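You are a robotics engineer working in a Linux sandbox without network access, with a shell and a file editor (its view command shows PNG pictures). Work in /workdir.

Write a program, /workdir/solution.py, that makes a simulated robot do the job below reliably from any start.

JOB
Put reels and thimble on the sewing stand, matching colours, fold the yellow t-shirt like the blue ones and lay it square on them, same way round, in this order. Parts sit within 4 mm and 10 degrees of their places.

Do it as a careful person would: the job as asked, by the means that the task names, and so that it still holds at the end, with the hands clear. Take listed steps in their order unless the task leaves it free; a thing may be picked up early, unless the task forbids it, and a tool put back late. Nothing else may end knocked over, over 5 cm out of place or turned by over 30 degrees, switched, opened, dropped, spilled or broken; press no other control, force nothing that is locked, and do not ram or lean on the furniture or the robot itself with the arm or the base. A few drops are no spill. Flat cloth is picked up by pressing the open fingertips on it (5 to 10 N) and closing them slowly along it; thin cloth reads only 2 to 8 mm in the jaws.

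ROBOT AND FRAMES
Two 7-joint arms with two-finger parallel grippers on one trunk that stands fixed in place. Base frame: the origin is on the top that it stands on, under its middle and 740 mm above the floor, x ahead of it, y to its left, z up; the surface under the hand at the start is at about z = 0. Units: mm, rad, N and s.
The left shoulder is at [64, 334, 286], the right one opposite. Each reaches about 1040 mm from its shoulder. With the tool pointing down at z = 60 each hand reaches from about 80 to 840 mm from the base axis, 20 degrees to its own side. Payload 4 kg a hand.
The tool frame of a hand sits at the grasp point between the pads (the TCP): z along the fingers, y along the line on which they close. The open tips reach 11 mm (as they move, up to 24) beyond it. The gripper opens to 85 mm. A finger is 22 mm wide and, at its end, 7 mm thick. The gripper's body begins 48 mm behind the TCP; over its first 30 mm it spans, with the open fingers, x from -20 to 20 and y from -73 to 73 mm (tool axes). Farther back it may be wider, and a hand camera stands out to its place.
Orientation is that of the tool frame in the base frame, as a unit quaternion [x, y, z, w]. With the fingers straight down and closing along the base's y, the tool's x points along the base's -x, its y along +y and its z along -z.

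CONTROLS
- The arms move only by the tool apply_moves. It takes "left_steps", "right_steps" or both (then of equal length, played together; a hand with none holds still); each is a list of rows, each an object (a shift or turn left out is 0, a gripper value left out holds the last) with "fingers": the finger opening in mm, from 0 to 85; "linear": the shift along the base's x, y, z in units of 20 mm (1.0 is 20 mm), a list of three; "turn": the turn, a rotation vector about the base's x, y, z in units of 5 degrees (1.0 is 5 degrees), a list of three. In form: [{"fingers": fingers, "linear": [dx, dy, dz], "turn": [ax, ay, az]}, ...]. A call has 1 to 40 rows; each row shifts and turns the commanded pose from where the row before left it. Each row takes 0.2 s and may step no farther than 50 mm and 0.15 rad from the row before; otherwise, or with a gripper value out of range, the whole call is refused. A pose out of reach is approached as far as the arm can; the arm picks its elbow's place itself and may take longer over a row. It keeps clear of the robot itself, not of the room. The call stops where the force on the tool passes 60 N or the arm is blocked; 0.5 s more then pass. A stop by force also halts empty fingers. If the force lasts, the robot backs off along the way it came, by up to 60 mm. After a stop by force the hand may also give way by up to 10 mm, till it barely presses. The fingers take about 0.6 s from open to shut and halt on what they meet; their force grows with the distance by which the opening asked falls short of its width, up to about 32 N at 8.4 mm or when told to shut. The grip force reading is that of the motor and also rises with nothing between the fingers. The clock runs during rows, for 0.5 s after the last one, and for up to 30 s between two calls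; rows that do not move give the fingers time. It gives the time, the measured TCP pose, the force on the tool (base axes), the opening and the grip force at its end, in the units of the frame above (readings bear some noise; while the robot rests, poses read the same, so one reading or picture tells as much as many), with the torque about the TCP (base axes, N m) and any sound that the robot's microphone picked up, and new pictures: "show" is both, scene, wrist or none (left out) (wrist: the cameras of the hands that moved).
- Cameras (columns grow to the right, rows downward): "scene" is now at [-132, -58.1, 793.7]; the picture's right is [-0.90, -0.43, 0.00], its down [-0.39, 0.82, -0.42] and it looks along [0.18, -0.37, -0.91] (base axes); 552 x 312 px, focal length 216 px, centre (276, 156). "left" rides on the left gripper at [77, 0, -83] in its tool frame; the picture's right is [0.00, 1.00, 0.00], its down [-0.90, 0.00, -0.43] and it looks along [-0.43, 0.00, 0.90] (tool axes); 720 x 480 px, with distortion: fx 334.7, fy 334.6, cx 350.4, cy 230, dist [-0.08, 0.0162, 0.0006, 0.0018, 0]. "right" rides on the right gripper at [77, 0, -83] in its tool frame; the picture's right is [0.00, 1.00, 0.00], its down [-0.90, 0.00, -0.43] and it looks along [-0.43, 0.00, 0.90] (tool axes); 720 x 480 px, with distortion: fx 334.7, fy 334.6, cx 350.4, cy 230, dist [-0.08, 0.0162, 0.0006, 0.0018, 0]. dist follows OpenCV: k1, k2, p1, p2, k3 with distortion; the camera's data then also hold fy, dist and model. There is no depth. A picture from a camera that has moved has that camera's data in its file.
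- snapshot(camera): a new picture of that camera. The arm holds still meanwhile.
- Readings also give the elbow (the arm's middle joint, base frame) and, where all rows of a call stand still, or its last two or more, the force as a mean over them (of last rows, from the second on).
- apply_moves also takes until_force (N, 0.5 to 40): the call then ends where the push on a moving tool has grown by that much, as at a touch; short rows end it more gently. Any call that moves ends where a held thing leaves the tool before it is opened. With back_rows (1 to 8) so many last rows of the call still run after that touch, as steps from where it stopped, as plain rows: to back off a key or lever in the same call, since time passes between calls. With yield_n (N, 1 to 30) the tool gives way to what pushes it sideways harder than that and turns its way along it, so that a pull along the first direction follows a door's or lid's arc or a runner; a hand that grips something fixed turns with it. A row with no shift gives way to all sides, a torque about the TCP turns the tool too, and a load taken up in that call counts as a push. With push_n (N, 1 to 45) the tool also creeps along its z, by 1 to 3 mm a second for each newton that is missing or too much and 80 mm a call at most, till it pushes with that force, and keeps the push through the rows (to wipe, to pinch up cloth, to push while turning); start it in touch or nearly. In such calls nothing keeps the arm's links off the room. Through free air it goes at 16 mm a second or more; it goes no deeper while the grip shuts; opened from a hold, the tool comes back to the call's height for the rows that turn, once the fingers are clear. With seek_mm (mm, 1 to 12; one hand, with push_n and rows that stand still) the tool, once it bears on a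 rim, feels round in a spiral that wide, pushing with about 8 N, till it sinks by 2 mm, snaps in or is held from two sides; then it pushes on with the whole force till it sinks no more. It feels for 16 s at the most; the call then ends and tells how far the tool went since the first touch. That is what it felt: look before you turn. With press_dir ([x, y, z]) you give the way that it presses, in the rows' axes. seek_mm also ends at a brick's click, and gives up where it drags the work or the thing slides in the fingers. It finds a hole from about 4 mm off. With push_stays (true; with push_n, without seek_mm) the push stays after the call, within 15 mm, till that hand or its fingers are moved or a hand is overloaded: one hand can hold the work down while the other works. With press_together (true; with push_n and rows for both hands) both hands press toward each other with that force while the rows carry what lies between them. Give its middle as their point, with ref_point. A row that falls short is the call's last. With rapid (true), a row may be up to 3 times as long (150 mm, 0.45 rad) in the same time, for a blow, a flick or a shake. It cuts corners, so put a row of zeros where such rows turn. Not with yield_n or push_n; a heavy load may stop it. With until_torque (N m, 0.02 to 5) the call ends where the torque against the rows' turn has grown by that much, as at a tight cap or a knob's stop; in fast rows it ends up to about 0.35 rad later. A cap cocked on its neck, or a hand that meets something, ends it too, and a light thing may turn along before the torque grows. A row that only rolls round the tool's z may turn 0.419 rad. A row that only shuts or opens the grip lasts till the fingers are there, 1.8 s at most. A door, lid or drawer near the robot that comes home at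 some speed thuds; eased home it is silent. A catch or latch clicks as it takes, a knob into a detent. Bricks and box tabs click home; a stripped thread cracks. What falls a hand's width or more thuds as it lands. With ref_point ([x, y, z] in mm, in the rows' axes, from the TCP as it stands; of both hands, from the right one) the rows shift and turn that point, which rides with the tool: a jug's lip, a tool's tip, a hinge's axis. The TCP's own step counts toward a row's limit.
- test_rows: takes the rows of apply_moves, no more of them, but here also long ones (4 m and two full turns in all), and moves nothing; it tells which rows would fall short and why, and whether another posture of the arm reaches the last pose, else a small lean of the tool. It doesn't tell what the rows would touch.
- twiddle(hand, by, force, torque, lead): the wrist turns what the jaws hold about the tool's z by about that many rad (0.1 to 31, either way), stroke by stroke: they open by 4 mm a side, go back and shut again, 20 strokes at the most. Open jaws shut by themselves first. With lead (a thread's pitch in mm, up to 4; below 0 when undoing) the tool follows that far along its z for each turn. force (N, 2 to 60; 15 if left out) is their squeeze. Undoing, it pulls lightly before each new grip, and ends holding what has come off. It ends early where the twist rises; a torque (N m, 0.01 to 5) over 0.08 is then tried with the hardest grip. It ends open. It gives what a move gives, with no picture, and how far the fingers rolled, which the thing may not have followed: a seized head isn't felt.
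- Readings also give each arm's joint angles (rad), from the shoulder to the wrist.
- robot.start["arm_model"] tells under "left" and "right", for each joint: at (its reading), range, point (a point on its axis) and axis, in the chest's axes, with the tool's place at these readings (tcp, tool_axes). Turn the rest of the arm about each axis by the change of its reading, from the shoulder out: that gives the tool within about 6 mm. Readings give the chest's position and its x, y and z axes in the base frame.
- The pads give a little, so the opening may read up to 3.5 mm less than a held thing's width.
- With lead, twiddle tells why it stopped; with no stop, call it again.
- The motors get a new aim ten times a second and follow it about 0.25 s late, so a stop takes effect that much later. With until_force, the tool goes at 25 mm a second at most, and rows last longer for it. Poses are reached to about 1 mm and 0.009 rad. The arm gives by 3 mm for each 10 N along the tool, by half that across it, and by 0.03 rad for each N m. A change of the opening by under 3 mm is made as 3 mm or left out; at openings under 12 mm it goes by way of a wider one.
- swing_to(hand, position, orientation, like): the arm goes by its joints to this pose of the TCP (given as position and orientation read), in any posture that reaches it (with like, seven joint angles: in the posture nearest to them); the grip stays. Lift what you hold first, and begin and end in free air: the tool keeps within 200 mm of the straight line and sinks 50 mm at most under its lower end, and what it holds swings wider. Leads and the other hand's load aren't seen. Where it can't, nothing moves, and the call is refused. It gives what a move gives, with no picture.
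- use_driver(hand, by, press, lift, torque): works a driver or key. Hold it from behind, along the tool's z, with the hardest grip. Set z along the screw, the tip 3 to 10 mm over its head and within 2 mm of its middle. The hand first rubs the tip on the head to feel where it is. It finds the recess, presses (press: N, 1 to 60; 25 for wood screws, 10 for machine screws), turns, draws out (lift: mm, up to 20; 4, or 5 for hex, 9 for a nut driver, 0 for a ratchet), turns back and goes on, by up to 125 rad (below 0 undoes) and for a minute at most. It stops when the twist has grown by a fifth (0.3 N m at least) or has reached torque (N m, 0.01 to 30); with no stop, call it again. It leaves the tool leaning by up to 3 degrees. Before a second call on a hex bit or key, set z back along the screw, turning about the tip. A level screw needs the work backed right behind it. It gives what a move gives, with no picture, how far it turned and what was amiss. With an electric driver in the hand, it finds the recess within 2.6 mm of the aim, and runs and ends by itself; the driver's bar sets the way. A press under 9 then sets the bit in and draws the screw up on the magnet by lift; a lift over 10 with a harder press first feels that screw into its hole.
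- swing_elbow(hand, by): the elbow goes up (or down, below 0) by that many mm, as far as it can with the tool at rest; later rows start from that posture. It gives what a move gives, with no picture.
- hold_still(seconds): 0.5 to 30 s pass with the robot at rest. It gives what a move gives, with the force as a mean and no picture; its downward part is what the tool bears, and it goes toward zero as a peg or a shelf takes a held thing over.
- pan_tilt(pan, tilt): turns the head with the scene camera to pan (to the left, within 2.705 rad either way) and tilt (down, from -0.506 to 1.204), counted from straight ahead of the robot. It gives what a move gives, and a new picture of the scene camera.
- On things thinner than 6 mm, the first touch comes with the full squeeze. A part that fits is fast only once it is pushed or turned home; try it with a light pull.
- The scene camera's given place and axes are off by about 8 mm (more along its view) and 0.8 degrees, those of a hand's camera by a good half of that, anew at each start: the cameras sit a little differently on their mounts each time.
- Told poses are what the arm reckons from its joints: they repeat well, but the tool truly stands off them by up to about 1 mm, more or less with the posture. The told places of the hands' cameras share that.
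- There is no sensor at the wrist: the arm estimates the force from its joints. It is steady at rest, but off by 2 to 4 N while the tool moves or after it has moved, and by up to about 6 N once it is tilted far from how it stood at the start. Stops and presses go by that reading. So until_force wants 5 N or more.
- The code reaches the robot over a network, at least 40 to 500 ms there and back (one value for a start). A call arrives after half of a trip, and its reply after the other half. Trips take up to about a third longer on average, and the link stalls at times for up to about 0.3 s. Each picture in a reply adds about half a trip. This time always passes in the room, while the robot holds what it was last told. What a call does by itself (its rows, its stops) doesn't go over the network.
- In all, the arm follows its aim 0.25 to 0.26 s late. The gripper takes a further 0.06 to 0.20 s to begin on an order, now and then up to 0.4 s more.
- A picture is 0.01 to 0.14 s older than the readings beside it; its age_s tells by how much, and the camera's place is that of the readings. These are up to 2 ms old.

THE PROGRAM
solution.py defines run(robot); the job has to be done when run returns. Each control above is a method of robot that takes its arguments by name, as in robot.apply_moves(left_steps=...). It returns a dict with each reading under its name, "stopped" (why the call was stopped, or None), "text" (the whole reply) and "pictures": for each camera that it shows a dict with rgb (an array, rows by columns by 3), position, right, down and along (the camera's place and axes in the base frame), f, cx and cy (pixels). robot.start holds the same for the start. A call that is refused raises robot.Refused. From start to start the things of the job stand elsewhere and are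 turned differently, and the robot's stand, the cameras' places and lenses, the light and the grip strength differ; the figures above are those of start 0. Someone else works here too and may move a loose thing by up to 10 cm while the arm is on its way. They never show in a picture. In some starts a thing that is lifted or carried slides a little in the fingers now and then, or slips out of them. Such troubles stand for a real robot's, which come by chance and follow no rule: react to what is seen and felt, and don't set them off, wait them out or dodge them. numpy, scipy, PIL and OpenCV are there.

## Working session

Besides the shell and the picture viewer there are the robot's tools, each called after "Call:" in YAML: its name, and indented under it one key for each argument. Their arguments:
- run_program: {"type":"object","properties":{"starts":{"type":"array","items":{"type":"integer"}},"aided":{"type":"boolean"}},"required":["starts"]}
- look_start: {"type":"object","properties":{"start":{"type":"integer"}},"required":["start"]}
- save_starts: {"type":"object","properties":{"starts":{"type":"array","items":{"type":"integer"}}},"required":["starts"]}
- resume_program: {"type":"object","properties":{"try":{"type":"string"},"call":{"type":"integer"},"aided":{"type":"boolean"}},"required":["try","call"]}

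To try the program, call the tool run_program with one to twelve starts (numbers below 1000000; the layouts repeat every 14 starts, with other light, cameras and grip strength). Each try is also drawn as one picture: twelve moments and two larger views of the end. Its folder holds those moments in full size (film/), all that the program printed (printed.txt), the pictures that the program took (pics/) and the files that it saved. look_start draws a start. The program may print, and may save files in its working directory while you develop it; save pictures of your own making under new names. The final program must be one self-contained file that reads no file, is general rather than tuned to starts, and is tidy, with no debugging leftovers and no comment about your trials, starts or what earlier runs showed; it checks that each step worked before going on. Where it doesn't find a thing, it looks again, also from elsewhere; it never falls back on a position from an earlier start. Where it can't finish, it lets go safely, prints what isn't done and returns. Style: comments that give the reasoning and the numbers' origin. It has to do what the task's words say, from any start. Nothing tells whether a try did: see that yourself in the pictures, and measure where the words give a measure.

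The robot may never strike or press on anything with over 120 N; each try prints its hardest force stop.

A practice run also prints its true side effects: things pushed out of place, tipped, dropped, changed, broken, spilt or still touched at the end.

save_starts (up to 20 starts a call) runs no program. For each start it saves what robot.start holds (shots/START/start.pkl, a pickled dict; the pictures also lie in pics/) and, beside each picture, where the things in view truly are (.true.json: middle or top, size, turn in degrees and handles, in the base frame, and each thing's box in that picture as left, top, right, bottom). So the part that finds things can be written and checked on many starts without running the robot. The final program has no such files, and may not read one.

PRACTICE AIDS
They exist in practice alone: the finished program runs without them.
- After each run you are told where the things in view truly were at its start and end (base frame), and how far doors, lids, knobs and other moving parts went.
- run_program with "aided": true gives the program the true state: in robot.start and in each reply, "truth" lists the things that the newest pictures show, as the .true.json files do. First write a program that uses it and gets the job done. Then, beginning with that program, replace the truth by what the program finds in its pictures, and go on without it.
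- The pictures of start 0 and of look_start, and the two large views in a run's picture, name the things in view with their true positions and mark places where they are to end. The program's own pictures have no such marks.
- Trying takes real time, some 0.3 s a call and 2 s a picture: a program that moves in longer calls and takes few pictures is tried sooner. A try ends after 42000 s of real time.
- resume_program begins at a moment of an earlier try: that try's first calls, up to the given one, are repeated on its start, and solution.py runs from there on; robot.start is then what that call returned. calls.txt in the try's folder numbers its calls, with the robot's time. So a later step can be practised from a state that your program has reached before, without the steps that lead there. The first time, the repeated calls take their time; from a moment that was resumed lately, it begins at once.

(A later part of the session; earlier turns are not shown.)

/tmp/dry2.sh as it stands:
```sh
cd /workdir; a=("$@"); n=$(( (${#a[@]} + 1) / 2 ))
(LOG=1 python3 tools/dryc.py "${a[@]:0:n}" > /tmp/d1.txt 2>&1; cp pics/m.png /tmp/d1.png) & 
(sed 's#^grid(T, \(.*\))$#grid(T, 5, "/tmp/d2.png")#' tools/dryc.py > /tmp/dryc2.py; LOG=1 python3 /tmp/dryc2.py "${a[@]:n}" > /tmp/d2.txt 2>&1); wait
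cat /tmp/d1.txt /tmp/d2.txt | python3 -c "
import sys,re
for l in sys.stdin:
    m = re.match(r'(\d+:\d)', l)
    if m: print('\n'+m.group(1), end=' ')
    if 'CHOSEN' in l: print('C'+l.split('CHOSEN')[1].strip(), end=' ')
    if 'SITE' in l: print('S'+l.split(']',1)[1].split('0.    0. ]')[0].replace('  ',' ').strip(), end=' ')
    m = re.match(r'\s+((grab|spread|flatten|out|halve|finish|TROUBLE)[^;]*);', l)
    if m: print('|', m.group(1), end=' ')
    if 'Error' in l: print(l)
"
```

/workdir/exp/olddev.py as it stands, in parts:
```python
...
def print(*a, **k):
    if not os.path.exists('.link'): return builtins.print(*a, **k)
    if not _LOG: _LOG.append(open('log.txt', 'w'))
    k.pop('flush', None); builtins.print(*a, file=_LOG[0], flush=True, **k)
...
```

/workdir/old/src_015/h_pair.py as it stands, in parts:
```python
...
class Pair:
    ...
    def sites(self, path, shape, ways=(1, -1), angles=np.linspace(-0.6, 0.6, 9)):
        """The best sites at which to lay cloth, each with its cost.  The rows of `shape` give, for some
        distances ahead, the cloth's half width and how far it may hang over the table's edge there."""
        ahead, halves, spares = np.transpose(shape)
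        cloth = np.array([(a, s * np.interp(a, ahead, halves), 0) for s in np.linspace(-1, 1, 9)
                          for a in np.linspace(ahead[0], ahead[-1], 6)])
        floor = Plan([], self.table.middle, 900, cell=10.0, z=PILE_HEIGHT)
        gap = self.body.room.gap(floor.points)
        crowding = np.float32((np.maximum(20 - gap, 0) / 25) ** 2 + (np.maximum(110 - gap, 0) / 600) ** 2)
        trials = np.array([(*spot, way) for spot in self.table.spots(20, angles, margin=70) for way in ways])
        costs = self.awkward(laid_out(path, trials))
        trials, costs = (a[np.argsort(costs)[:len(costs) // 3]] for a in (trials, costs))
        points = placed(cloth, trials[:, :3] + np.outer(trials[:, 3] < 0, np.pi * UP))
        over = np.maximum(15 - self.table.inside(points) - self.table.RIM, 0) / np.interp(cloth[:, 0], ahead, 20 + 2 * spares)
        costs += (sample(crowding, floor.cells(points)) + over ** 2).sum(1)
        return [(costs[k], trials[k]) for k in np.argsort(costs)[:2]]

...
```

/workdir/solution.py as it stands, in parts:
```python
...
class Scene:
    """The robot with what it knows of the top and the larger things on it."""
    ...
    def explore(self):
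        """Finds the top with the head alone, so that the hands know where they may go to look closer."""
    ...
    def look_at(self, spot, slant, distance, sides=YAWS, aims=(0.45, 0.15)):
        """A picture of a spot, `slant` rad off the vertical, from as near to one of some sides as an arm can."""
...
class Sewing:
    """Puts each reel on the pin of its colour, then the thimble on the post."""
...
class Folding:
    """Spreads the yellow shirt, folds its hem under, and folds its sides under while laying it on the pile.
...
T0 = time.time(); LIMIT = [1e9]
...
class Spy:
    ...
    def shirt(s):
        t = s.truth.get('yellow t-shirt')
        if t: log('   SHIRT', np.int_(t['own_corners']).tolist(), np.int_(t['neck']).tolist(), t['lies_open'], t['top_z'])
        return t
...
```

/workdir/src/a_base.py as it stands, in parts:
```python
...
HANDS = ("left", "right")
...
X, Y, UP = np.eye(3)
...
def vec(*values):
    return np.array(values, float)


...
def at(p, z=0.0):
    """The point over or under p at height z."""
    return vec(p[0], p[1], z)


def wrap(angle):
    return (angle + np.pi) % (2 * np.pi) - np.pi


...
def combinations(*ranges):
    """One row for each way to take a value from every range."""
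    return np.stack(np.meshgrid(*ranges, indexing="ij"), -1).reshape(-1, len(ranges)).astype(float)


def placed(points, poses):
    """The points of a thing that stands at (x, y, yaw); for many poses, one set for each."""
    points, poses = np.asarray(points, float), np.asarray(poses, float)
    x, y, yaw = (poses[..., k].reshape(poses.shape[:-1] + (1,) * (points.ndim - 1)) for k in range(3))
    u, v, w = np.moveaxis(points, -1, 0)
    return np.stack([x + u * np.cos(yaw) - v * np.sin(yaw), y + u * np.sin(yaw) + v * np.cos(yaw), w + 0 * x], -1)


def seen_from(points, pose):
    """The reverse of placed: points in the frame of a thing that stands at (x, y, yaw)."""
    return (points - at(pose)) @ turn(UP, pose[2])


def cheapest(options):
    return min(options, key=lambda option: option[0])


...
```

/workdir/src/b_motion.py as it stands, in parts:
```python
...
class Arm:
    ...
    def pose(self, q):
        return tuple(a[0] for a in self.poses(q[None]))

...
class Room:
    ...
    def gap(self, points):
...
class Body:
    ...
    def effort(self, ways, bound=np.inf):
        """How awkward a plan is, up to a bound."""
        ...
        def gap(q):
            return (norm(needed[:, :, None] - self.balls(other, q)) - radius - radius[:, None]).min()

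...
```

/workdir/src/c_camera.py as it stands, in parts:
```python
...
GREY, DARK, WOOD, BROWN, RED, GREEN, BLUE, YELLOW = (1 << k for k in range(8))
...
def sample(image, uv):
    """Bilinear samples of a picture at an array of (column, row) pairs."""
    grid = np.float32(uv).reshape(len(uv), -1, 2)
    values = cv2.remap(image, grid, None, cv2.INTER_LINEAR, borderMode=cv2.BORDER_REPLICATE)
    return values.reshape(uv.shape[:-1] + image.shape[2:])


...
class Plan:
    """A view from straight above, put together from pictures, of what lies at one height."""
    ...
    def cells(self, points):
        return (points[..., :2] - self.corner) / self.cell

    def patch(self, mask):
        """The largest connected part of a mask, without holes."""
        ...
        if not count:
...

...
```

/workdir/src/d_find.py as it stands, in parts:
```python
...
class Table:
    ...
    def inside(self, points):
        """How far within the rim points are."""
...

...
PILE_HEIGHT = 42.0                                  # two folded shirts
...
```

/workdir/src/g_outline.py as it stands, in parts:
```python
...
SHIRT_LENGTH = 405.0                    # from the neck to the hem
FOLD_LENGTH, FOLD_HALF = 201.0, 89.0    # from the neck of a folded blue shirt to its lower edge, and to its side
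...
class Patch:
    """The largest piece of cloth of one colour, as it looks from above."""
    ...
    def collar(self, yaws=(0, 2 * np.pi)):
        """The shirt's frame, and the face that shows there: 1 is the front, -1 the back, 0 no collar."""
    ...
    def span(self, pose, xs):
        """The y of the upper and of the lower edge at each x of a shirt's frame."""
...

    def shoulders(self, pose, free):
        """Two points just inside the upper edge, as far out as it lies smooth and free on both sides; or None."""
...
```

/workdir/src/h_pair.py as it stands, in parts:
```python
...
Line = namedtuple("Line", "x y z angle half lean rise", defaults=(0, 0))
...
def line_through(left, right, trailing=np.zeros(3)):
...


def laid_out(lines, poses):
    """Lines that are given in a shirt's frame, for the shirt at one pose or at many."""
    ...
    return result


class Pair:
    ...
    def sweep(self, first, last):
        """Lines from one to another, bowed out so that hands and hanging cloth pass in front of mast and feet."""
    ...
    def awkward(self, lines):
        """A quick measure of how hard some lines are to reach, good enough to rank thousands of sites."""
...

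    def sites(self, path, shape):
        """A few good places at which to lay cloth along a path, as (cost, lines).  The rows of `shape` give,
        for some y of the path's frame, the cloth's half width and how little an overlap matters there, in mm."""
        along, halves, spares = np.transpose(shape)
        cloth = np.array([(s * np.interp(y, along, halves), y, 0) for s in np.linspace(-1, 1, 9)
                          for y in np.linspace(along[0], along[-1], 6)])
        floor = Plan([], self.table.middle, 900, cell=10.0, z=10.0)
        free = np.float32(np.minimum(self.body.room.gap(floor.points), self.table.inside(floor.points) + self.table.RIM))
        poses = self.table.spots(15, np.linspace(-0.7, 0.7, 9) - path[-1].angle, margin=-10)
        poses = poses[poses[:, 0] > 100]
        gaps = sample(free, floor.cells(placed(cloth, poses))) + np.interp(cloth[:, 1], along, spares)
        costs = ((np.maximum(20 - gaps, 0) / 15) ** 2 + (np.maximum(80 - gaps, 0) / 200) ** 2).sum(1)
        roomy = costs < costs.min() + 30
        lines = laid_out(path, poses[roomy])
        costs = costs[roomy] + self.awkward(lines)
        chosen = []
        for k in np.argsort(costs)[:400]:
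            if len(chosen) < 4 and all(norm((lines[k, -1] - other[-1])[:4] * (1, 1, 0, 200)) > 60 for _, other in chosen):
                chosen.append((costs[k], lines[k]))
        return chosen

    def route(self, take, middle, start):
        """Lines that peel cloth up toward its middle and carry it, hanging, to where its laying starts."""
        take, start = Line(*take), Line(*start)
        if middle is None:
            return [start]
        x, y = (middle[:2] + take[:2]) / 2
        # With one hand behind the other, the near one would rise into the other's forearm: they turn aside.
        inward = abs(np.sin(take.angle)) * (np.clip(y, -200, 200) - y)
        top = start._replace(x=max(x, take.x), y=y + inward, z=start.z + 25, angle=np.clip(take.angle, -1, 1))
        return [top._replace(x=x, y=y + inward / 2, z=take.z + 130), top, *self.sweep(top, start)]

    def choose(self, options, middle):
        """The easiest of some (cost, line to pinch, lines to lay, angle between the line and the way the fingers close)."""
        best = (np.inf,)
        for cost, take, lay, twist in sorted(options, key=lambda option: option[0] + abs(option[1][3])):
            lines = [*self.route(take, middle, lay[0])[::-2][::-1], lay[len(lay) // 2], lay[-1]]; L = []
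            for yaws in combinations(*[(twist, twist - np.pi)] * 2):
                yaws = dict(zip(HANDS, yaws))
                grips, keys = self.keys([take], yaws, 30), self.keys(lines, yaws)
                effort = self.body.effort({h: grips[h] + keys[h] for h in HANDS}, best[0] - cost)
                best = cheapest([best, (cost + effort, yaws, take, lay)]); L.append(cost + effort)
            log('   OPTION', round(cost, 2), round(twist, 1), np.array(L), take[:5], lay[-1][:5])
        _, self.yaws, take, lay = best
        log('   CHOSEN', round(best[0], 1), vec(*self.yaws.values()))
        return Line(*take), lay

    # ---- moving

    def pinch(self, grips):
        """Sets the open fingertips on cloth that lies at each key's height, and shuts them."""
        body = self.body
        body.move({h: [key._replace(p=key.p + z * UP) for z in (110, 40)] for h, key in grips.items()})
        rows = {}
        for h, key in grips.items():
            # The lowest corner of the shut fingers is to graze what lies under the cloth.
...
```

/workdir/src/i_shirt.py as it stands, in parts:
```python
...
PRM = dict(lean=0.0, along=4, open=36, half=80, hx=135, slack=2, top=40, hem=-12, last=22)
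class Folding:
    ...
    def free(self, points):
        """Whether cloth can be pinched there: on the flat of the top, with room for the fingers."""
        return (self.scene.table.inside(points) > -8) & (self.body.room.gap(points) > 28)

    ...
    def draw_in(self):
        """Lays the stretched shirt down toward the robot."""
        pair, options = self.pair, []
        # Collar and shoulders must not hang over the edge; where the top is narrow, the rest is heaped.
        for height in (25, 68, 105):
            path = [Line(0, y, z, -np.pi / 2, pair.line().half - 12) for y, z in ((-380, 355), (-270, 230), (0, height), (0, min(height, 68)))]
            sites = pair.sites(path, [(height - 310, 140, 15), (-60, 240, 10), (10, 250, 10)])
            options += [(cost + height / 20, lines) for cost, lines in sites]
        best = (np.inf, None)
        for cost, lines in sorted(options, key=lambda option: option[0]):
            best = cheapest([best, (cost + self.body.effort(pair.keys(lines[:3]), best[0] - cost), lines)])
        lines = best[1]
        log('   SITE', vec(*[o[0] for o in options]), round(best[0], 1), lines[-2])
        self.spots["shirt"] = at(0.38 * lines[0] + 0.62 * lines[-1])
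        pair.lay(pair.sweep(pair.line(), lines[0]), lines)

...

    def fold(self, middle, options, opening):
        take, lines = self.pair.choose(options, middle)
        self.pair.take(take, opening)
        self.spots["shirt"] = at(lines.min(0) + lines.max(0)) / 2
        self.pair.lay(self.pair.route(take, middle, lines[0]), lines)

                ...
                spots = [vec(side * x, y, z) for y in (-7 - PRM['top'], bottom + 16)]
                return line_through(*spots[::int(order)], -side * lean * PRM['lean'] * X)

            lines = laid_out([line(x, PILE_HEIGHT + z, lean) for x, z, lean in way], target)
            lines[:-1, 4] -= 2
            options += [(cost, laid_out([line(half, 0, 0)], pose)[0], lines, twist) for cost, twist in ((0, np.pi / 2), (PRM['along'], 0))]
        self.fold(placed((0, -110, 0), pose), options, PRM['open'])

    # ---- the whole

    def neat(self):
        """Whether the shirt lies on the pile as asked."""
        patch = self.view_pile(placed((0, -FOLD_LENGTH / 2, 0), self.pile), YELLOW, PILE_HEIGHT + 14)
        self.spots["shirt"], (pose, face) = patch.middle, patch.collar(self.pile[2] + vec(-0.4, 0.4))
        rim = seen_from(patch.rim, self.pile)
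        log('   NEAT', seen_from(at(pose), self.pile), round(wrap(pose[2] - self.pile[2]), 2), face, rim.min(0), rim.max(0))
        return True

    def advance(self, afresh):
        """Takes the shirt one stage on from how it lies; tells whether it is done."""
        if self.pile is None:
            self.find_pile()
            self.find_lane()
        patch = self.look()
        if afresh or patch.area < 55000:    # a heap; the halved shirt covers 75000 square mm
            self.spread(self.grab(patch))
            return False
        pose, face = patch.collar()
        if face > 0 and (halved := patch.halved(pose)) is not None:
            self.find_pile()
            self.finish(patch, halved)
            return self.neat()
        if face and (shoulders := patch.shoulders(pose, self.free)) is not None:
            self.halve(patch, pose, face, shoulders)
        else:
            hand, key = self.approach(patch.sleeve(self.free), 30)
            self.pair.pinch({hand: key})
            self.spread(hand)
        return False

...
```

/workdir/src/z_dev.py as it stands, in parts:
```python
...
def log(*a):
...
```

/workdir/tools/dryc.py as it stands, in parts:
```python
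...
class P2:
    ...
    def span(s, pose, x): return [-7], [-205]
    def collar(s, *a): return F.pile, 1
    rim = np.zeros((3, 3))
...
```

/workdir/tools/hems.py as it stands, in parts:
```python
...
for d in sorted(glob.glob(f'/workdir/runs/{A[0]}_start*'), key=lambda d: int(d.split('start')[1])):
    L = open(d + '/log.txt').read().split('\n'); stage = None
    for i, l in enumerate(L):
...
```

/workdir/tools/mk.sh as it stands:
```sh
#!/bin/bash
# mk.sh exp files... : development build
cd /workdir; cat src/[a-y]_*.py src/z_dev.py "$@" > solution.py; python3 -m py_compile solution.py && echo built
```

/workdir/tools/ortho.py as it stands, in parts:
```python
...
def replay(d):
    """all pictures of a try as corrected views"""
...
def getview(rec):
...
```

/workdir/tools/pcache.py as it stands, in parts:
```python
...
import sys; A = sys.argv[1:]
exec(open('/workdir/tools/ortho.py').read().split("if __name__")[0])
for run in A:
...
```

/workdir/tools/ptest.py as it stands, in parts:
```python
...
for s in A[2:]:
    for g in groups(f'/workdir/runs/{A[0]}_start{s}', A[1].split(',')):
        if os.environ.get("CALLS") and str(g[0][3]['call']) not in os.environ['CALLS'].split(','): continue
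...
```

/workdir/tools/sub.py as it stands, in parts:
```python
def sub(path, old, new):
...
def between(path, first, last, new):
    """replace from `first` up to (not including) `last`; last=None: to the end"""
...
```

View /workdir/pics/m.png

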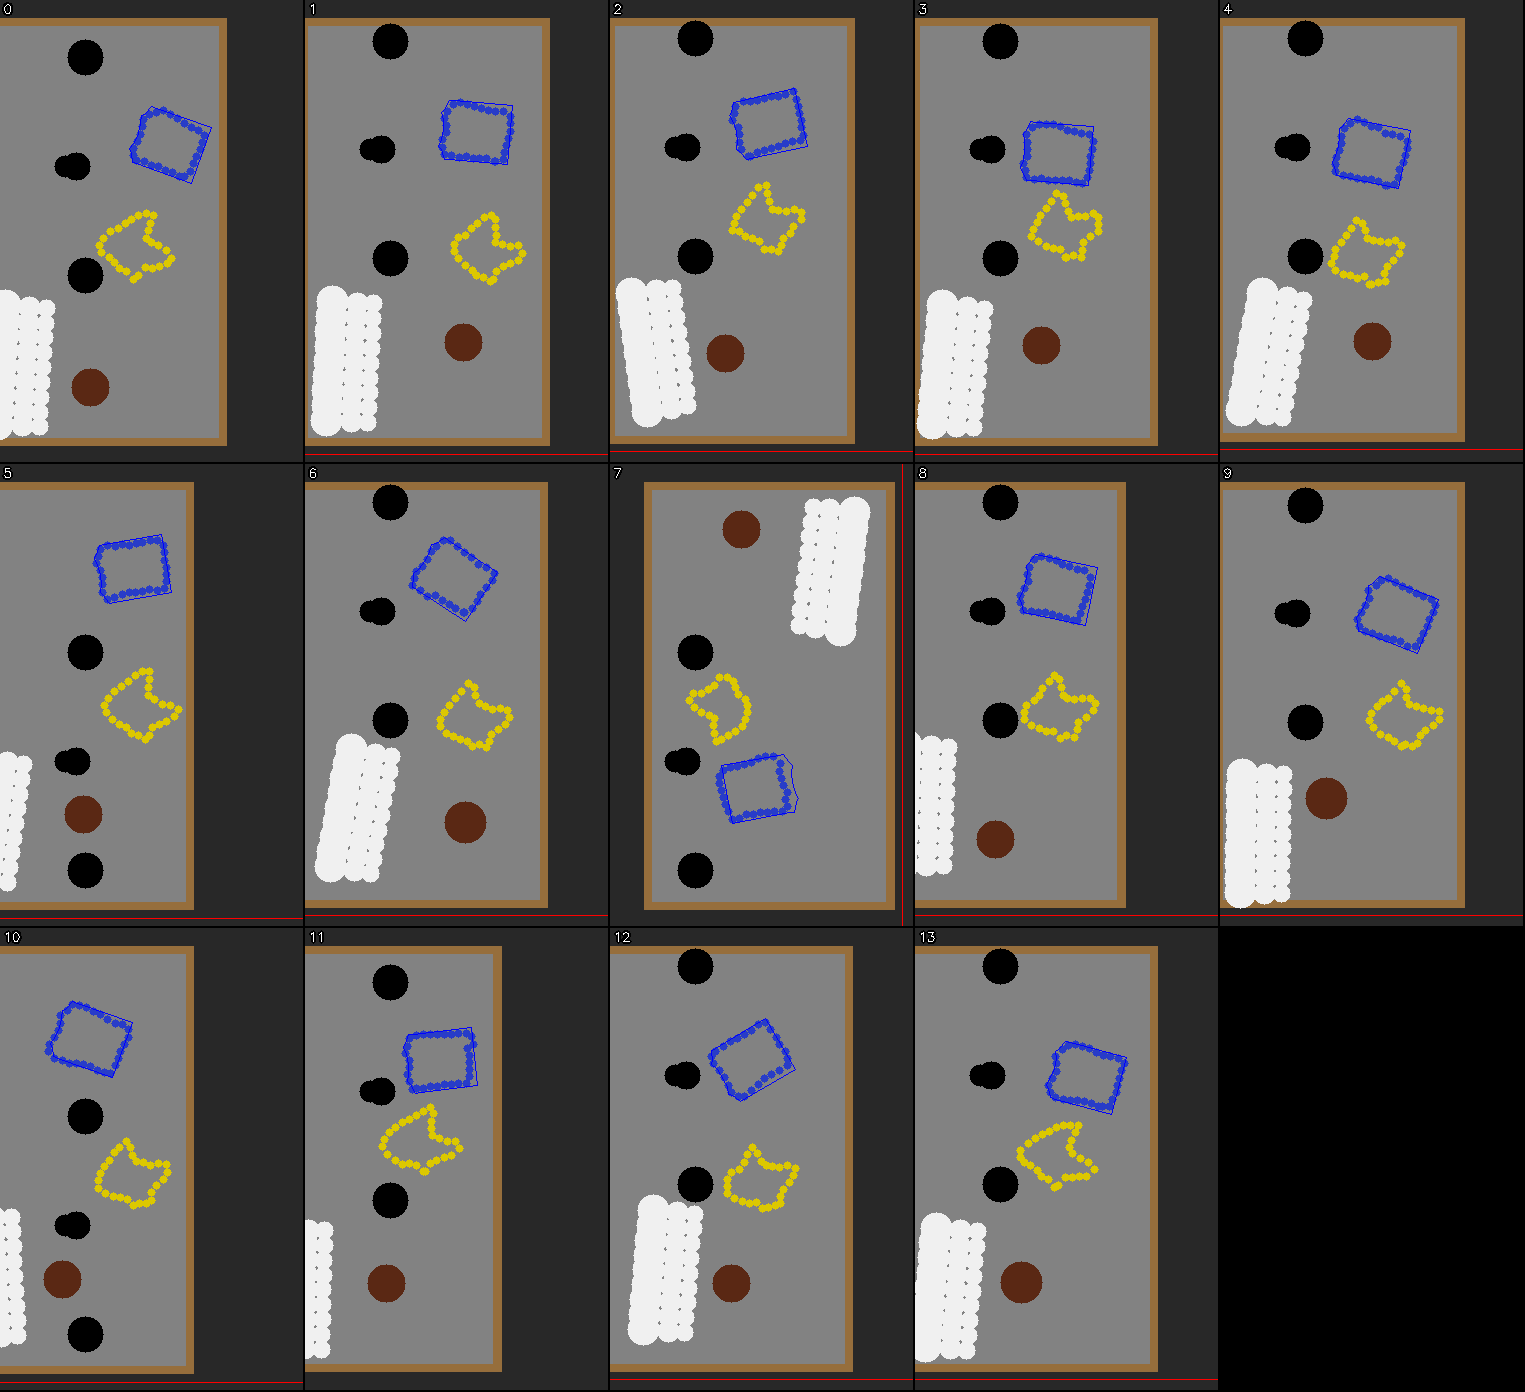

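```bash
cd /workdir && cat tools/sub.py && cat > /tmp/e.py <<'E'
exec(open('/workdir/tools/sub.py').read())
s = open('/workdir/src/h_pair.py').read()
a = s.index('    def sites(self'); b = s.index('    # ---- moving')
s = s[:a] + '''    def sites(self, path, shape):
        """For each of a few directions, the best place at which to lay cloth along a path, as (cost, pose).  The rows
        of `shape` give, for some y of the path's frame, the cloth's half width and how little an overlap matters there."""
        along, halves, spares = np.transpose(shape)
        cloth = np.array([(s * np.interp(y, along, halves), y, 0) for s in np.linspace(-1, 1, 9)
                          for y in np.linspace(along[0], along[-1], 6)])
        floor = Plan([], self.table.middle, 900, cell=10.0, z=10.0)
        free = np.float32(np.minimum(self.body.room.gap(floor.points), self.table.inside(floor.points) + self.table.RIM))
        for angle in np.linspace(-0.7, 0.7, 7):
            poses = self.table.spots(15, [angle - path[-1].angle], margin=-10)
            poses = poses[poses[:, 0] > 100]
            gaps = sample(free, floor.cells(placed(cloth, poses))) + np.interp(cloth[:, 1], along, spares)
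            costs = ((np.maximum(20 - gaps, 0) / 15) ** 2 + (np.maximum(80 - gaps, 0) / 200) ** 2).sum(1)
            costs += self.awkward(laid_out(path, poses))
            yield costs.min(), poses[costs.argmin()]

    def route(self, take, middle, start):
        """Lines that peel cloth up toward its middle and carry it, hanging, to where its laying starts."""
        take, start = Line(*take), Line(*start)
        x, y = (middle[:2] + take[:2]) / 2
        # With one hand behind the other, the near one would rise into the other's forearm: they turn aside.
        inward = abs(np.sin(take.angle)) * (np.clip(y, -200, 200) - y)
        top = start._replace(x=max(x, take.x), y=y + inward, z=start.z + 25, angle=np.clip(take.angle, -1, 1))
        return [top._replace(x=x, y=y + inward / 2, z=take.z + 130), top, *self.sweep(top, start)]

    def plan(self, folds, middle, bound=np.inf):
        """The easiest way to make one of some folds, each a line to pinch and lines to lay: (cost, yaws, *fold)."""
        options = []
        for take, lay in folds:
            for yaws in combinations(*[(np.pi / 2, -np.pi / 2)] * 2):   # the fingers close across the line
                yaws = dict(zip(HANDS, yaws))
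                grips, keys = self.keys([take], yaws, 30), self.keys([*self.route(take, middle, lay[0]), *lay[1::2]], yaws)
                ways = {h: grips[h] + keys[h] for h in HANDS}
                options.append((self.body.effort(grips), ways, yaws, take, lay))
        best = (bound,)
        for _, ways, *fold in sorted(options, key=lambda option: option[0]):
            best = cheapest([best, (self.body.effort(ways, best[0]), *fold)])
        return best

''' + s[b:]
open('/workdir/src/h_pair.py', 'w').write(s)

s = open('/workdir/src/i_shirt.py').read()
s = s.replace("options += [(cost + height / 20, lines) for cost, lines in sites]", "options += [(cost + height / 20, laid_out(path, site)) for cost, site in sites]")
a = s.index('    def fold(self'); b = s.index('    # ---- the whole')
s = s[:a] + '''    def fold(self, middle, yaws, take, lines):
        self.pair.yaws = yaws
        self.pair.take(Line(*take), PRM['open'])
        self.spots["shirt"] = at(lines.min(0) + lines.max(0)) / 2
        self.pair.lay(self.pair.route(take, middle, lines[0]), lines)

    def halve(self, patch, pose, face, shoulders):
        """Lifts the shirt by its shoulders, lays the hem half down and comes back over it, front up."""
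        order = 1 if np.sin(pose[2]) < 0 else -1
        take = laid_out([line_through(*shoulders[::order])], pose)[0]
        held = shoulders[:, 1].mean()
        hanging, upper, hem = SHIRT_LENGTH + held, FOLD_LENGTH + held, PRM['hem']
        way = ((hem + 10, hanging + 15), (held - upper - 12, upper), (held - 0.45 * upper, 0.6 * upper), (held - 8, 32), (held, 18))
        path = [Line(0, y, z, face * order * np.pi / 2, take[4] - PRM['slack']) for y, z in way]
        best = (np.inf,)
        for cost, site in sorted(self.pair.sites(path, [(-215, 160, 0), (-170, 200, 5), (-40, 200, 5), (12, 120, 0)]), key=lambda option: option[0]):
            effort, *fold = self.pair.plan([(take, laid_out(path, site))], patch.middle, best[0] - cost)
            if fold:
                after = self.plan_sides(site, lambda x: -FOLD_LENGTH, best[0] - cost - effort)[0]
                best = cheapest([best, (cost + effort + after, fold)])
                log('   OPTION', site * (1, 1, 57.3), vec(cost, effort, after))
        log('   HOLDS', shoulders[:, :2].tolist(), face, order)
        log('   CHOSEN', round(best[0], 1), vec(*best[1][0].values()), best[1][2][-1][[0, 1, 3]])
        self.fold(patch.middle, *best[1])

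    def plan_sides(self, pose, bottom_at, bound=np.inf):
        """A plan to lift the halved shirt along the line of one side fold and lay it on the pile, both sides under."""
        half, folds = PRM['half'], []
        way = [(150, 360, 0), (90, 272, 0), (-28, 258, 0), (-97, 187, 0), (-40, 135, 0), (20, 78, 0.5), (60, 52, 1), (half, PRM['last'], 1)]
        for side, order in combinations((1, -1), (1, -1)):
            bottom = bottom_at(side * half)
            target = vec(*placed((0, -(bottom + FOLD_LENGTH) / 2 + 2, 0), self.pile)[:2], self.pile[2])

            def line(x, z, lean):
                spots = [vec(side * x, y, z) for y in (-7 - PRM['top'], bottom + 16)]
                return line_through(*spots[::int(order)], -side * lean * PRM['lean'] * X)

            lines = laid_out([line(x, PILE_HEIGHT + z, lean) for x, z, lean in way], target)
            lines[:-1, 4] -= 2
            folds.append((laid_out([line(half, 0, 0)], pose)[0], lines))
        return self.pair.plan(folds, placed((0, -110, 0), pose), bound)

    def finish(self, patch, pose):
        cost, *fold = self.plan_sides(pose, lambda x: patch.span(pose, [x])[1][0])
        log('   CHOSEN', round(cost, 1), vec(*fold[0].values()), fold[1][[0, 1, 3]], fold[2][-1][[0, 1, 3]])
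        self.fold(placed((0, -110, 0), pose), *fold)

''' + s[b:]
open('/workdir/src/i_shirt.py', 'w').write(s)
E
python3 /tmp/e.py; grep -n "def spots" -A8 src/*.py; time bash /tmp/dry2.sh 0:0 1:2 3:2 13:3 7:0 4:1
```

```text
def sub(path, old, new):
    path = path if path.startswith(('/', 'tools', 'exp')) else 'src/' + path + '.py'
    s = open(path).read()
    assert s.count(old) == 1, (path, s.count(old), old[:80])
    open(path, 'w').write(s.replace(old, new))
def between(path, first, last, new):
    """replace from `first` up to (not including) `last`; last=None: to the end"""
    path = path if path.startswith(('/', 'tools', 'exp')) else 'src/' + path + '.py'
    s = open(path).read()
    assert s.count(first) == 1, (path, s.count(first), first)
    a = s.index(first); b = len(s) if last is None else s.index(last, a + 1)
    open(path, 'w').write(s[:a] + new + s[b:])
src/d_find.py:67:    def spots(self, spacing, yaws=(0,), near=None, radius=160, margin=RIM):
src/d_find.py-68-        """Poses to try: all over the top, or about a point."""
src/d_find.py-69-        low, high = self.edges + vec(-margin, margin)[:, None]
src/d_find.py-70-        if near is not None:
src/d_find.py-71-            low, high = np.maximum(low, near[:2] - radius), np.minimum(high, near[:2] + radius)
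src/d_find.py-72-        return combinations(*(np.arange(a, b, spacing) for a, b in zip(low, high)), yaws)
src/d_find.py-73-
src/d_find.py-74-
src/d_find.py-75-def on_leaflet(*spots):
--
src/f_parts.py:92:        def spots():
src/f_parts.py-93-            if name in self.lost:
src/f_parts.py-94-                yield self.lost.pop(name)
src/f_parts.py-95-            yield from peaks(*likely_poses(self.scene.survey(variant), self.table, self.stand, name), 0.12, 150)[:3]
src/f_parts.py-96-
src/f_parts.py-97-        for spot in spots():
src/f_parts.py-98-            for _ in range(2):  # far off the middle of the pictures the pose is too rough
src/f_parts.py-99-                views = [self.scene.look_at(at(spot, 15), 0.5, 280)]
src/f_parts.py-100-                views.append(self.scene.look_at(at(spot, 15), 0.5, 280, bearing(views[0].eye - spot[:3]) + vec(2, -2)))

0:0 | grab 25 S1.5 [ 155.5 -302.5  25.   0.  240.   0.   0. ] | spread 51 C7.4 [-1.6 -1.6] [ 232.6 -290.4    0.7] | halve 79 C1.7 [ 1.6 -1.6] [ 342.3 -302.7    2.3] [303.4 -13.7   1.2] | finish 123  JUMP 0.7 | out 127 
1:2 | grab 25 S2.0 [ 136.5 -291.5  25.   0.  240.   0.   0. ] | spread 49 C10.9 [-1.6  1.6] [ 359.4 -213.6    0.7] | halve 78  ROOM -11 r13@254,-501,87 C7.6 [ 1.6 -1.6] [ 352.8 -323.7   -0.9] [342.5 132.4   1.5] | finish 120 | out 125 
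3:2 | grab 31 S3.4 [ 218.5 -366.5  25.   0.5 240.   0.   0. ] | spread 55 C11.6 [-1.6 -1.6] [ 432.6 -341.8   -0.2] | halve 76 C14.8 [-1.6 -1.6] [ 377.2 -246.4    1.3] [243.  -91.4  -1.7] | finish 127 | out 132 
13:3 | grab 28 S2.0 [ 204.5 -351.5  25.   0.2 240.   0.   0. ] | spread 53 C7.4 [-1.6 -1.6] [ 382.4 -258.6    0.7] | halve 72 C5.6 [ 1.6 -1.6] [ 375.8 -368.7   -0.9] [356.3  68.9   1.3] | finish 117 | out 121 
7:0 | grab 32 S5.6 [150.5 291.5 68.  0. 240. | spread 56 C10.5 [-1.6  1.6] [392.6  78.6   0.7] | halve 81 C8.4 [-1.6 -1.6] [502.3  66.3  -0.9] [227.4  -5.    1.8] | finish 129 | out 134 
4:1 | grab 32 S5.3 [ 256.5 -374.5  68.   0.5 240.   0.   0. ] | spread 55 C4.4 [-1.6 -1.6] [ 327.4 -309.2   -0.2] | halve 77 C1.3 [ 1.6 -1.6] [ 382.8 -404.6    1.3] [258.9 -97.4   1.4] | finish 126 | out 132 
real	1m50.055s
user	3m29.330s
sys	0m1.287s
```

```bash
cd /workdir && cat > /tmp/e.py <<'E'
exec(open('/workdir/tools/sub.py').read())
open('src/g_outline.py', 'a').write('''
    def flaws(self, pile):
        """By how much the outline misses each rule for a neat fold on the pile, as a share of what is allowed."""
        pose, face = self.collar(pile[2] + vec(-0.4, 0.4))
        rim = seen_from(self.rim, pile)[:, :2]
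        off = rim - rim.mean(0)
        edges = np.array([[np.median(rim[sign * off[:, k] > np.abs(off[:, 1 - k]), k]) for k in (0, 1)] for sign in (-1, 1)])
        errors = edges - ((-FOLD_HALF, -FOLD_LENGTH), (FOLD_HALF, 2))
        log('   EDGES', errors.ravel(), np.abs(edges - (rim.min(0), rim.max(0))).ravel(), seen_from(at(pose), pile)[:2], round(wrap(pose[2] - pile[2]), 2), face)
        # The job allows 25 mm and, for what sticks out, 15 mm; a fifth is kept for the error of measuring.
        return {"edges": np.abs(errors).max() / 20, "size": np.abs(errors[1] - errors[0]).max() / 20,
                "sticking out": np.abs(edges - (rim.min(0), rim.max(0) - (0, 7))).max() / 12,
                "corners": (1 - self.area / np.prod(edges[1] - edges[0])) / 0.07,
                "collar": max(abs(seen_from(at(pose), pile)[0] - edges[:, 0].mean()) / 20, abs(wrap(pose[2] - pile[2])) / 0.15, 2 * (face < 1))}
''')
between('i_shirt', '        self.spots["shirt"], (pose, face) = patch.middle', '    def advance', '''        self.spots["shirt"], flaws = patch.middle, patch.flaws(self.pile)
        log('   NEAT', {k: round(float(v), 2) for k, v in flaws.items()})
        return max(flaws.values()) < 1

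''')
sub('i_shirt', "return (self.scene.table.inside(points) > -8) & (self.body.room.gap(points) > 28)",
 "gap = self.body.room.gap\n        return (self.scene.table.inside(points) > -8) & (gap(points) > 28) & (gap(points + 90 * UP) > 50)")
E
python3 /tmp/e.py; cat tools/ortho.py | head -40; cat tools/plib.py tools/pcache.py; cat > /tmp/n.py <<'E'
import sys; A = sys.argv[1:]
exec(open('/workdir/tools/ortho.py').read().split("if __name__")[0]); import re
for s in A[1:]:
    d=f'/workdir/runs/{A[0]}_start{s}'
    for r in replay(d):
        if r[2]!='end' or r[1]=='scene': continue
        L=open(d+'/log.txt').read().split(f"#{r[3]['call']} pic")[0]
        pile=vec(*map(float,re.findall(r'PILE \[([^\]]*)\]',L)[-1].split()))/(1,1,57.3)
        p=Patch([getview(r)],placed((0,-100,0),pile),YELLOW,56); print(s,end=''); print('     ',{k: round(float(v), 2) for k, v in p.flaws(pile).items()})
E
python3 /tmp/n.py 020 0 1 2 3 6 8 9 12 13 15 26
```

```text
"""ortho.py run tags [starts] : rows = tries, columns = stages, top-down views"""
exec(open('/workdir/tools/lib.py').read())
class Rb:
    def __init__(s, st): s.start = dict(st, arm_model=ARM_MODEL); s.start['chest position'] = [0, 0, 285.7]
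def replay(d):
    """all pictures of a try as corrected views"""
    out = []; eyes = None
    for f in sorted(glob.glob(d + '/v*.png')):
        j = json.load(open(f[:-4] + '.json')); _, cam, tag = os.path.basename(f)[:-4].split('_', 2)
        if eyes is None:
            eyes = Eyes.__new__(Eyes); eyes.body = Body(Rb(j['st'])); eyes.lights = {h: [] for h in HANDS}; eyes.leaflet = np.zeros((0, 3)); eyes.fix = {h: np.zeros(6) for h in HANDS}
        out.append((f, cam, tag, j, eyes))
    return out
def getview(rec):
    f, cam, tag, j, eyes = rec; eyes.body.state.update(j['st'])
    if 'fix' in j and cam in HANDS and not os.environ.get('REFIX'): eyes.fix[cam] = vec(*j['fix'][cam]); eyes.lights[cam] = [0] * 9
    return eyes.view(cam, dict(j['cam'], rgb=cv2.imread(f)[..., ::-1].copy()))
def groups(d, tags=None):
    G = []
    for r in replay(d):
        if r[1] == 'scene' or (tags and r[2] not in tags): continue
        if G and G[-1][-1][2] == r[2] and r[3]['call'] - G[-1][-1][3]['call'] <= 3: G[-1].append(r)
        else: G.append([r])
    return G
def picture(views, mid, half, cell, z=4):
    W = []
    for v in views:
        w = copy(v); w.colour = v.rgb * (130 / np.median(v.rgb[np.abs(v.colour).max(2) < .1], 0)).astype(np.float32); W.append(w)
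    p = Plan(W, mid, half, cell, z); return p, np.uint8(np.clip(p.colour, 0, 255)).copy()
def zoom(v, c, parts=(), half=60, k=2, label=''):
    uv = np.int32(np.clip(v.project(c), half, vec(720, 480) - half)); im = np.uint8(np.clip((v.rgb / np.percentile(v.rgb, 90)) ** .8 * 170, 0, 255))[uv[1] - half:uv[1] + half, uv[0] - half:uv[0] + half]
    im = cv2.resize(im, None, fx=k, fy=k, interpolation=cv2.INTER_CUBIC)
    for p in parts:
        for q in ((v.project(part_edges(v, p.name, p.centre[None], p.axis[None])).reshape(-1, 2) - uv + half + .5) * k).astype(int):
            if (q >= 0).all() and (q < len(im)).all(): im[q[1], q[0]] = (0, 255, 255)
    return text(im, label)
if __name__ == '__main__':
    run, tags = sys.argv[1], sys.argv[2].split(','); cell = float(os.environ.get('CELL', 2.2)); rows = []
    ds = [f'/workdir/runs/{run}_start{s}' for s in sys.argv[3:]] or sorted(glob.glob(f'/workdir/runs/{run}_start*'), key=lambda d: int(d.split('start')[1]))
    for d in ds:
exec(open('/workdir/tools/ortho.py').read().split("if __name__")[0])
_eyes = []
def load(*runs): return sum((pickle.load(open(f'/tmp/looks{r}.pkl', 'rb')) for r in runs), [])
def patch_of(L, views=True):
    p = Patch.__new__(Patch); p.rim, p.depths, p.area = L['rim'], L['depths'], L['area']; p.middle = (p.rim.min(0) + p.rim.max(0)) / 2
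    p.plan = Plan.__new__(Plan); p.plan.cell, p.plan.z, p.plan.corner = 2.0, 4.0, L['corner']; p.plan.points = p.plan.world(np.mgrid[:400, :400].T)
    if views:
        if not _eyes: _eyes.append(replay(os.path.dirname(L['recs'][0][0]))[0][4])
        p.views = [getview((*r, _eyes[0])) for r in L['recs']]
    return p
"""pcache.py runs... : cache the looks"""
import sys; A = sys.argv[1:]
exec(open('/workdir/tools/ortho.py').read().split("if __name__")[0])
for run in A:
    out = []
    for d in sorted(glob.glob(f'/workdir/runs/{run}_start*'), key=lambda d: int(d.split('start')[1])):
        for g in groups(d, ['spread', 'flatten', 'halve', 'after', 'drape']):
            V = [getview(r) for r in g[:2]]
            try: p = Patch(V, np.mean([v.ground(vec(350, 200)) for v in V], 0), YELLOW)
            except Trouble: continue
            t = g[-1][3]['truth'].get('yellow t-shirt')
            out.append(dict(name=f"{run[1:]}/{d.split('start')[1]} {g[0][2][:2]} #{g[0][3]['call']}", recs=[r[:4] for r in g[:2]], rim=p.rim, depths=p.depths, corner=p.plan.corner, area=p.area, truth=np.array(t['own_corners'] + [t['neck']]), brink=g[0][3].get('brink', 1e9)))
    pickle.dump(out, open(f'/tmp/looks{run}.pkl', 'wb')); print(run, len(out))
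0   COLLAR [216.8 102.7  70.2] 1.05 0.048;
   EDGES [  7.9 -42.9   8.2   3.9] [ 2.  24.2  1.5 12.8] [-0.5  5.6] 0.03 1
      {'edges': 2.14, 'size': 2.34, 'sticking out': 2.02, 'corners': -0.22, 'collar': 0.43}
1   COLLAR [217.8  63.2  75.8] 0.95 0.056;
   EDGES [  6.4 -24.6   2.1   4.1] [ 2.8  3.7  6.3 18.1] [0.6 6. ] -0.11 1
      {'edges': 1.23, 'size': 1.43, 'sticking out': 0.93, 'corners': -0.07, 'collar': 0.7}
2   COLLAR [186.6  48.7 104.8] 0.43 0.000;
   EDGES [  5.2 -13.6  48.1  -4.3] [ 9.8  8.2  6.1 17. ] [5.8 0.8] 0.02 0
      {'edges': 2.41, 'size': 2.15, 'sticking out': 0.83, 'corners': 0.26, 'collar': 2.0}
3   COLLAR [151.5  -9.5  81.6] 1.15 0.045;
   EDGES [-18.6 -15.1  14.  -12.7] [ 3.3  9.1  8.1 11.1] [ -1.3 -12.3] -0.02 1
      {'edges': 0.93, 'size': 1.63, 'sticking out': 0.76, 'corners': 0.05, 'collar': 0.14}
6   COLLAR [160.3 144.2  62.6] 0.51 0.000;
   EDGES [-16.6  -2.1  27.7  -0.6] [ 7.8  1.8 10.7 16.9] [-13.1   0.6] 0.11 0
      {'edges': 1.39, 'size': 2.22, 'sticking out': 0.89, 'corners': -0.05, 'collar': 2.0}
8   COLLAR [112.1  83.6  82.7] 0.42 0.000;
   EDGES [ -0.6 -43.1  19.2  16.1] [13.3 31.7 17.  16.6] [-11.4  17.8] 0.13 0
      {'edges': 2.15, 'size': 2.96, 'sticking out': 2.64, 'corners': -0.05, 'collar': 2.0}
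9   COLLAR [252.   55.3  62.6] 0.62 0.031;
   EDGES [23.  -8.1  1.9  1.2] [ 2.2 11.1  5.9 13.7] [20.2 -0.2] -0.08 1
      {'edges': 1.15, 'size': 1.05, 'sticking out': 0.92, 'corners': -0.4, 'collar': 0.56}
12   COLLAR [142.7  -2.1 125.1] 0.98 0.039;
   EDGES [ 10.9 -33.2  12.4  -2.9] [ 2.1 10.   2.6 14.6] [ 1.8 -1.2] 0.06 1
      {'edges': 1.66, 'size': 1.51, 'sticking out': 0.83, 'corners': -0.18, 'collar': 0.49}
13   COLLAR [232.7  38.3  75.6] 1.01 0.047;
   EDGES [  0.2 -13.8  10.   -2. ] [ 3.   5.   3.1 12.8] [15.4 -0.8] 0.03 1
      {'edges': 0.69, 'size': 0.59, 'sticking out': 0.49, 'corners': -0.12, 'collar': 0.52}
15   COLLAR [218.7  77.4  82. ] 0.94 0.046;
   EDGES [ 27.2 -13.8   8.5   7.6] [ 3.3 10.4  1.4 10.4] [14.6  8.8] 0.02 1
      {'edges': 1.36, 'size': 1.07, 'sticking out': 0.86, 'corners': -0.42, 'collar': 0.16}
26   COLLAR [150.  -11.1 125.6] 0.99 0.045;
   EDGES [  3.  -38.8   7.5  -3.8] [ 3.3 18.3  5.5 12.2] [-5.3 -1.9] 0.03 1
      {'edges': 1.94, 'size': 1.75, 'sticking out': 1.53, 'corners': -0.13, 'collar': 0.53}
```

```bash
cd /workdir && sed -i 's/rim.max(0) - (0, 7)/rim.max(0) - (0, 10)/' src/g_outline.py && cat > exp/c3.py <<'E'

def run(robot):
    global EYES
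    LIMIT[0] = 4800
    n = int(os.getcwd().split('start')[-1]); k = STARTS.index(n)
    sc = Scene(Spy(robot)); b = sc.body; EYES = sc.eyes
    sw = Sewing(sc, sc.explore()); out = [sw.run()]
    b.room.things['stand'] = [(*sw.stand.middle[:2], 72, 80)]
    F = Folding(sc); last = ['heap']; cycle = [0]; variant(k, 0)
    def stage(name):
        f = getattr(F, name)
        def g(*a, **kw):
            log('   STAGE', name, round(time.time() - T0), PRM if name in ('halve', 'finish') else ''); last[0] = name; out.append(name[:2] + str(round(SPY.t)))
            try: return f(*a, **kw)
            except Trouble as e: last[0] = 'after'; out.append('!' + str(e)[:40]); raise
        setattr(F, name, g)
    for name in ('grab', 'spread', 'halve', 'finish'): stage(name)
    look, neat = F.look, F.neat
    def look2():
        SPY.tag = last[0]
        try: return look()
        finally: SPY.tag = ''; SPY.shirt()
    def neat2():
        SPY.tag = 'end'; r = neat(); SPY.shirt(); SPY.tag = 'aside'; out.append('NEAT' if r else 'untidy')
        with suppress(Trouble):
            for a in (-1.0, 1.2): sc.look_at(placed((0, -95, 55), F.pile), 0.8, 300, [a])
        SPY.tag = ''; cycle[0] += 1; variant(k, cycle[0]); return False
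    F.look, F.neat = look2, neat2
    try: out.append(F.run())
    except TimeUp: out.append('TimeUp')
    except Exception: out.append(traceback.format_exc()[-400:])
    finally: print(k, round(SPY.t), round(time.time() - T0), *out)
def variant(k, c):
    PRM.update(hx=(135, 105, 165)[(k + c) % 3], top=(30, 40)[(k // 3 + c) % 2], lean=(0, 0, 0, 0.5)[(k + 2 * c) % 4], open=34)
STARTS = [14, 29, 44, 17, 18, 19, 174, 21, 50, 37, 25, 40]
E
tools/mk.sh exp/c3.py; python3 -c "import ast;ast.parse(open('solution.py').read())"; (bash /tmp/dry2.sh 5:0 11:0 10:0 5:3 11:2 11:1 2>&1 | cut -c1-600)
```

```text
built

5:0 | grab 28 S8.1 [177.5 216.5 105.  0. 240. | spread 52 C20.1 [1.6 1.6] [189.5   6.5   0. ] | halve 73 AttributeError: 'P2' object has no attribute 'flaws'


5:3 | grab 28 S8.1 [177.5 216.5 105.  0. 240. | spread 52 C28.0 [-1.6 -1.6] [300.5  36.5   0. ] | halve 78 AttributeError: 'P2' object has no attribute 'flaws'
```

```bash
cd /workdir && sed -i "s/    def collar(s, \*a): return F.pile, 1/    def flaws(s, *a): return {'a': 0}/" tools/dryc.py; (bash /tmp/dry2.sh 5:0 11:0 10:0 5:3 11:2 11:1 2>&1 | cut -c1-700); grep -h "OPTION" /tmp/d1.txt | head -30
```

```text
5:0 | grab 28 S8.1 [177.5 216.5 105.  0. 240. | spread 52 C20.1 [1.6 1.6] [189.5   6.5   0. ] | halve 73 C15.3 [ 1.6 -1.6] [265.5 -73.5  -1.6] [234.1 507.7  -1.4] | finish 129  ARMS -11 1/15 | out 131 
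11:0 | grab 29 S4.7 [ 147.5 -302.5  68.   0.  240.   0.   0. ] | spread 55 C16.0 [-1.6  1.6] [ 188.4 -337.8    0.2] | halve 82 C8.5 [ 1.6 -1.6] [ 243.8 -242.4   -1.3] [220.4 176.   -1.5] | finish 151  JUMP 0.7 | out 160 
10:0 | grab 32 S8.5 [170.5 306.5 105.  -0.2 240. | spread 59 C21.1 [1.6 1.6] [182.5   6.5   0. ] | halve 81 C18.9 [ 1.6 -1.6] [258.5 -73.5  -1.6] [ 64.2 486.   -1.9] | finish 173  ARMS -12 0/17  ROOM -29 r3@-36,1,526  ROOM -42 r2@-48,-34,302  ROOM -34 r3@-50,45,440  ARMS -9 0/9 ROOM -44 r11@50,370,257  ARMS -64 0/8 ROOM -46 r11@65,368,277 | out 175 
5:3 | grab 28 S8.1 [177.5 216.5 105.  0. 240. | spread 52 C28.0 [-1.6 -1.6] [300.5  36.5   0. ] | halve 78 C20.6 [1.6 1.6] [224.5 116.5  -1.6] [234.1 507.7   1.7] | finish 136  ROOM -16 r5@124,280,310  JUMP 0.6 | out 138 
11:2 | grab 29 S4.7 [ 147.5 -302.5  68.   0.  240.   0.   0. ] | spread 55 C28.8 [-1.6  1.6] [ 315.5 -347.5    0. ] | halve 82 C24.6 [1.6 1.6] [ 239.5 -267.5    1.6] [238.5  17.   -1.5] | finish 189  ROOM -35 l6@-11,-3,321  ROOM -47 l4@-21,-7,297  ARMS -22 15/17 ROOM -40 l4@-10,-15,263  ARMS -55 3/2 ROOM -42 l6@60,35,63  ARMS -64 3/2  ARMS -18 3/2  ARMS -31 12/16 ROOM -68 l5@-17,1,146  ARMS -32 15/14 ROOM -68 l4@-30,-3,239 JUMP 0.7  ARMS -0 13/16 ROOM -55 l4@-21,-1,260  SHORT left row 5 5mm 0.01rad q=[0.71, 1.34, -1.3, 2.53, 1.84, 2.04, 3.04] ARMS -25 8/14 | out 195 
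11:1 | grab 29 S4.7 [ 147.5 -302.5  68.   0.  240.   0.   0. ] | spread 55 C13.0 [-1.6 -1.6] [ 188.4 -337.8    0.2] | halve 76 C8.5 [ 1.6 -1.6] [ 243.8 -242.4   -1.3] [220.4 176.   -1.5] | finish 145  JUMP 0.7 | out 154 
   OPTION [147.5   6.5  90. ] [ 1.4  2.3 16.4]
   OPTION [132.5 -23.5 103.4] [ 2.4  2.8 14.9]
   OPTION [132.5  81.5  76.6] [ 4.3  1.9 13.8]
   OPTION [132.5 -38.5 116.7] [8.9 2.8 8.3]
   OPTION [132.5 291.5  63.3] [11.6  2.1  6.4]
   OPTION [ 162.5 -347.5   90. ] [2.7 4.9 8.4]
   OPTION [ 147.5 -347.5  103.4] [4.  4.5 7.6]
   OPTION [ 147.5 -362.5   76.6] [6.6 4.6 4.8]
   OPTION [ 132.5 -302.5  116.7] [9.7 5.3 1. ]
   OPTION [140.5   6.5  90. ] [ 1.   1.9 18.2]
   OPTION [125.5 -23.5 103.4] [ 2.3  2.6 16.2]
   OPTION [125.5  21.5  76.6] [ 2.3  1.7 17.1]
   OPTION [125.5 -38.5 116.7] [ 8.5  2.2 10.3]
   OPTION [125.5  51.5  63.3] [ 9.6  1.2 10.3]
```

```bash
cd /workdir && cp -r src old/src_021 && (nohup bash /tmp/dry2.sh 0:1 0:2 1:0 1:3 2:0 2:3 3:1 3:3 4:0 4:2 6:0 6:2 7:2 7:3 7:1 8:0 8:1 8:2 8:3 9:0 9:1 9:2 12:0 12:2 13:0 13:2 > /tmp/dryall.txt 2>&1 &)
```

```text
(no output)
```

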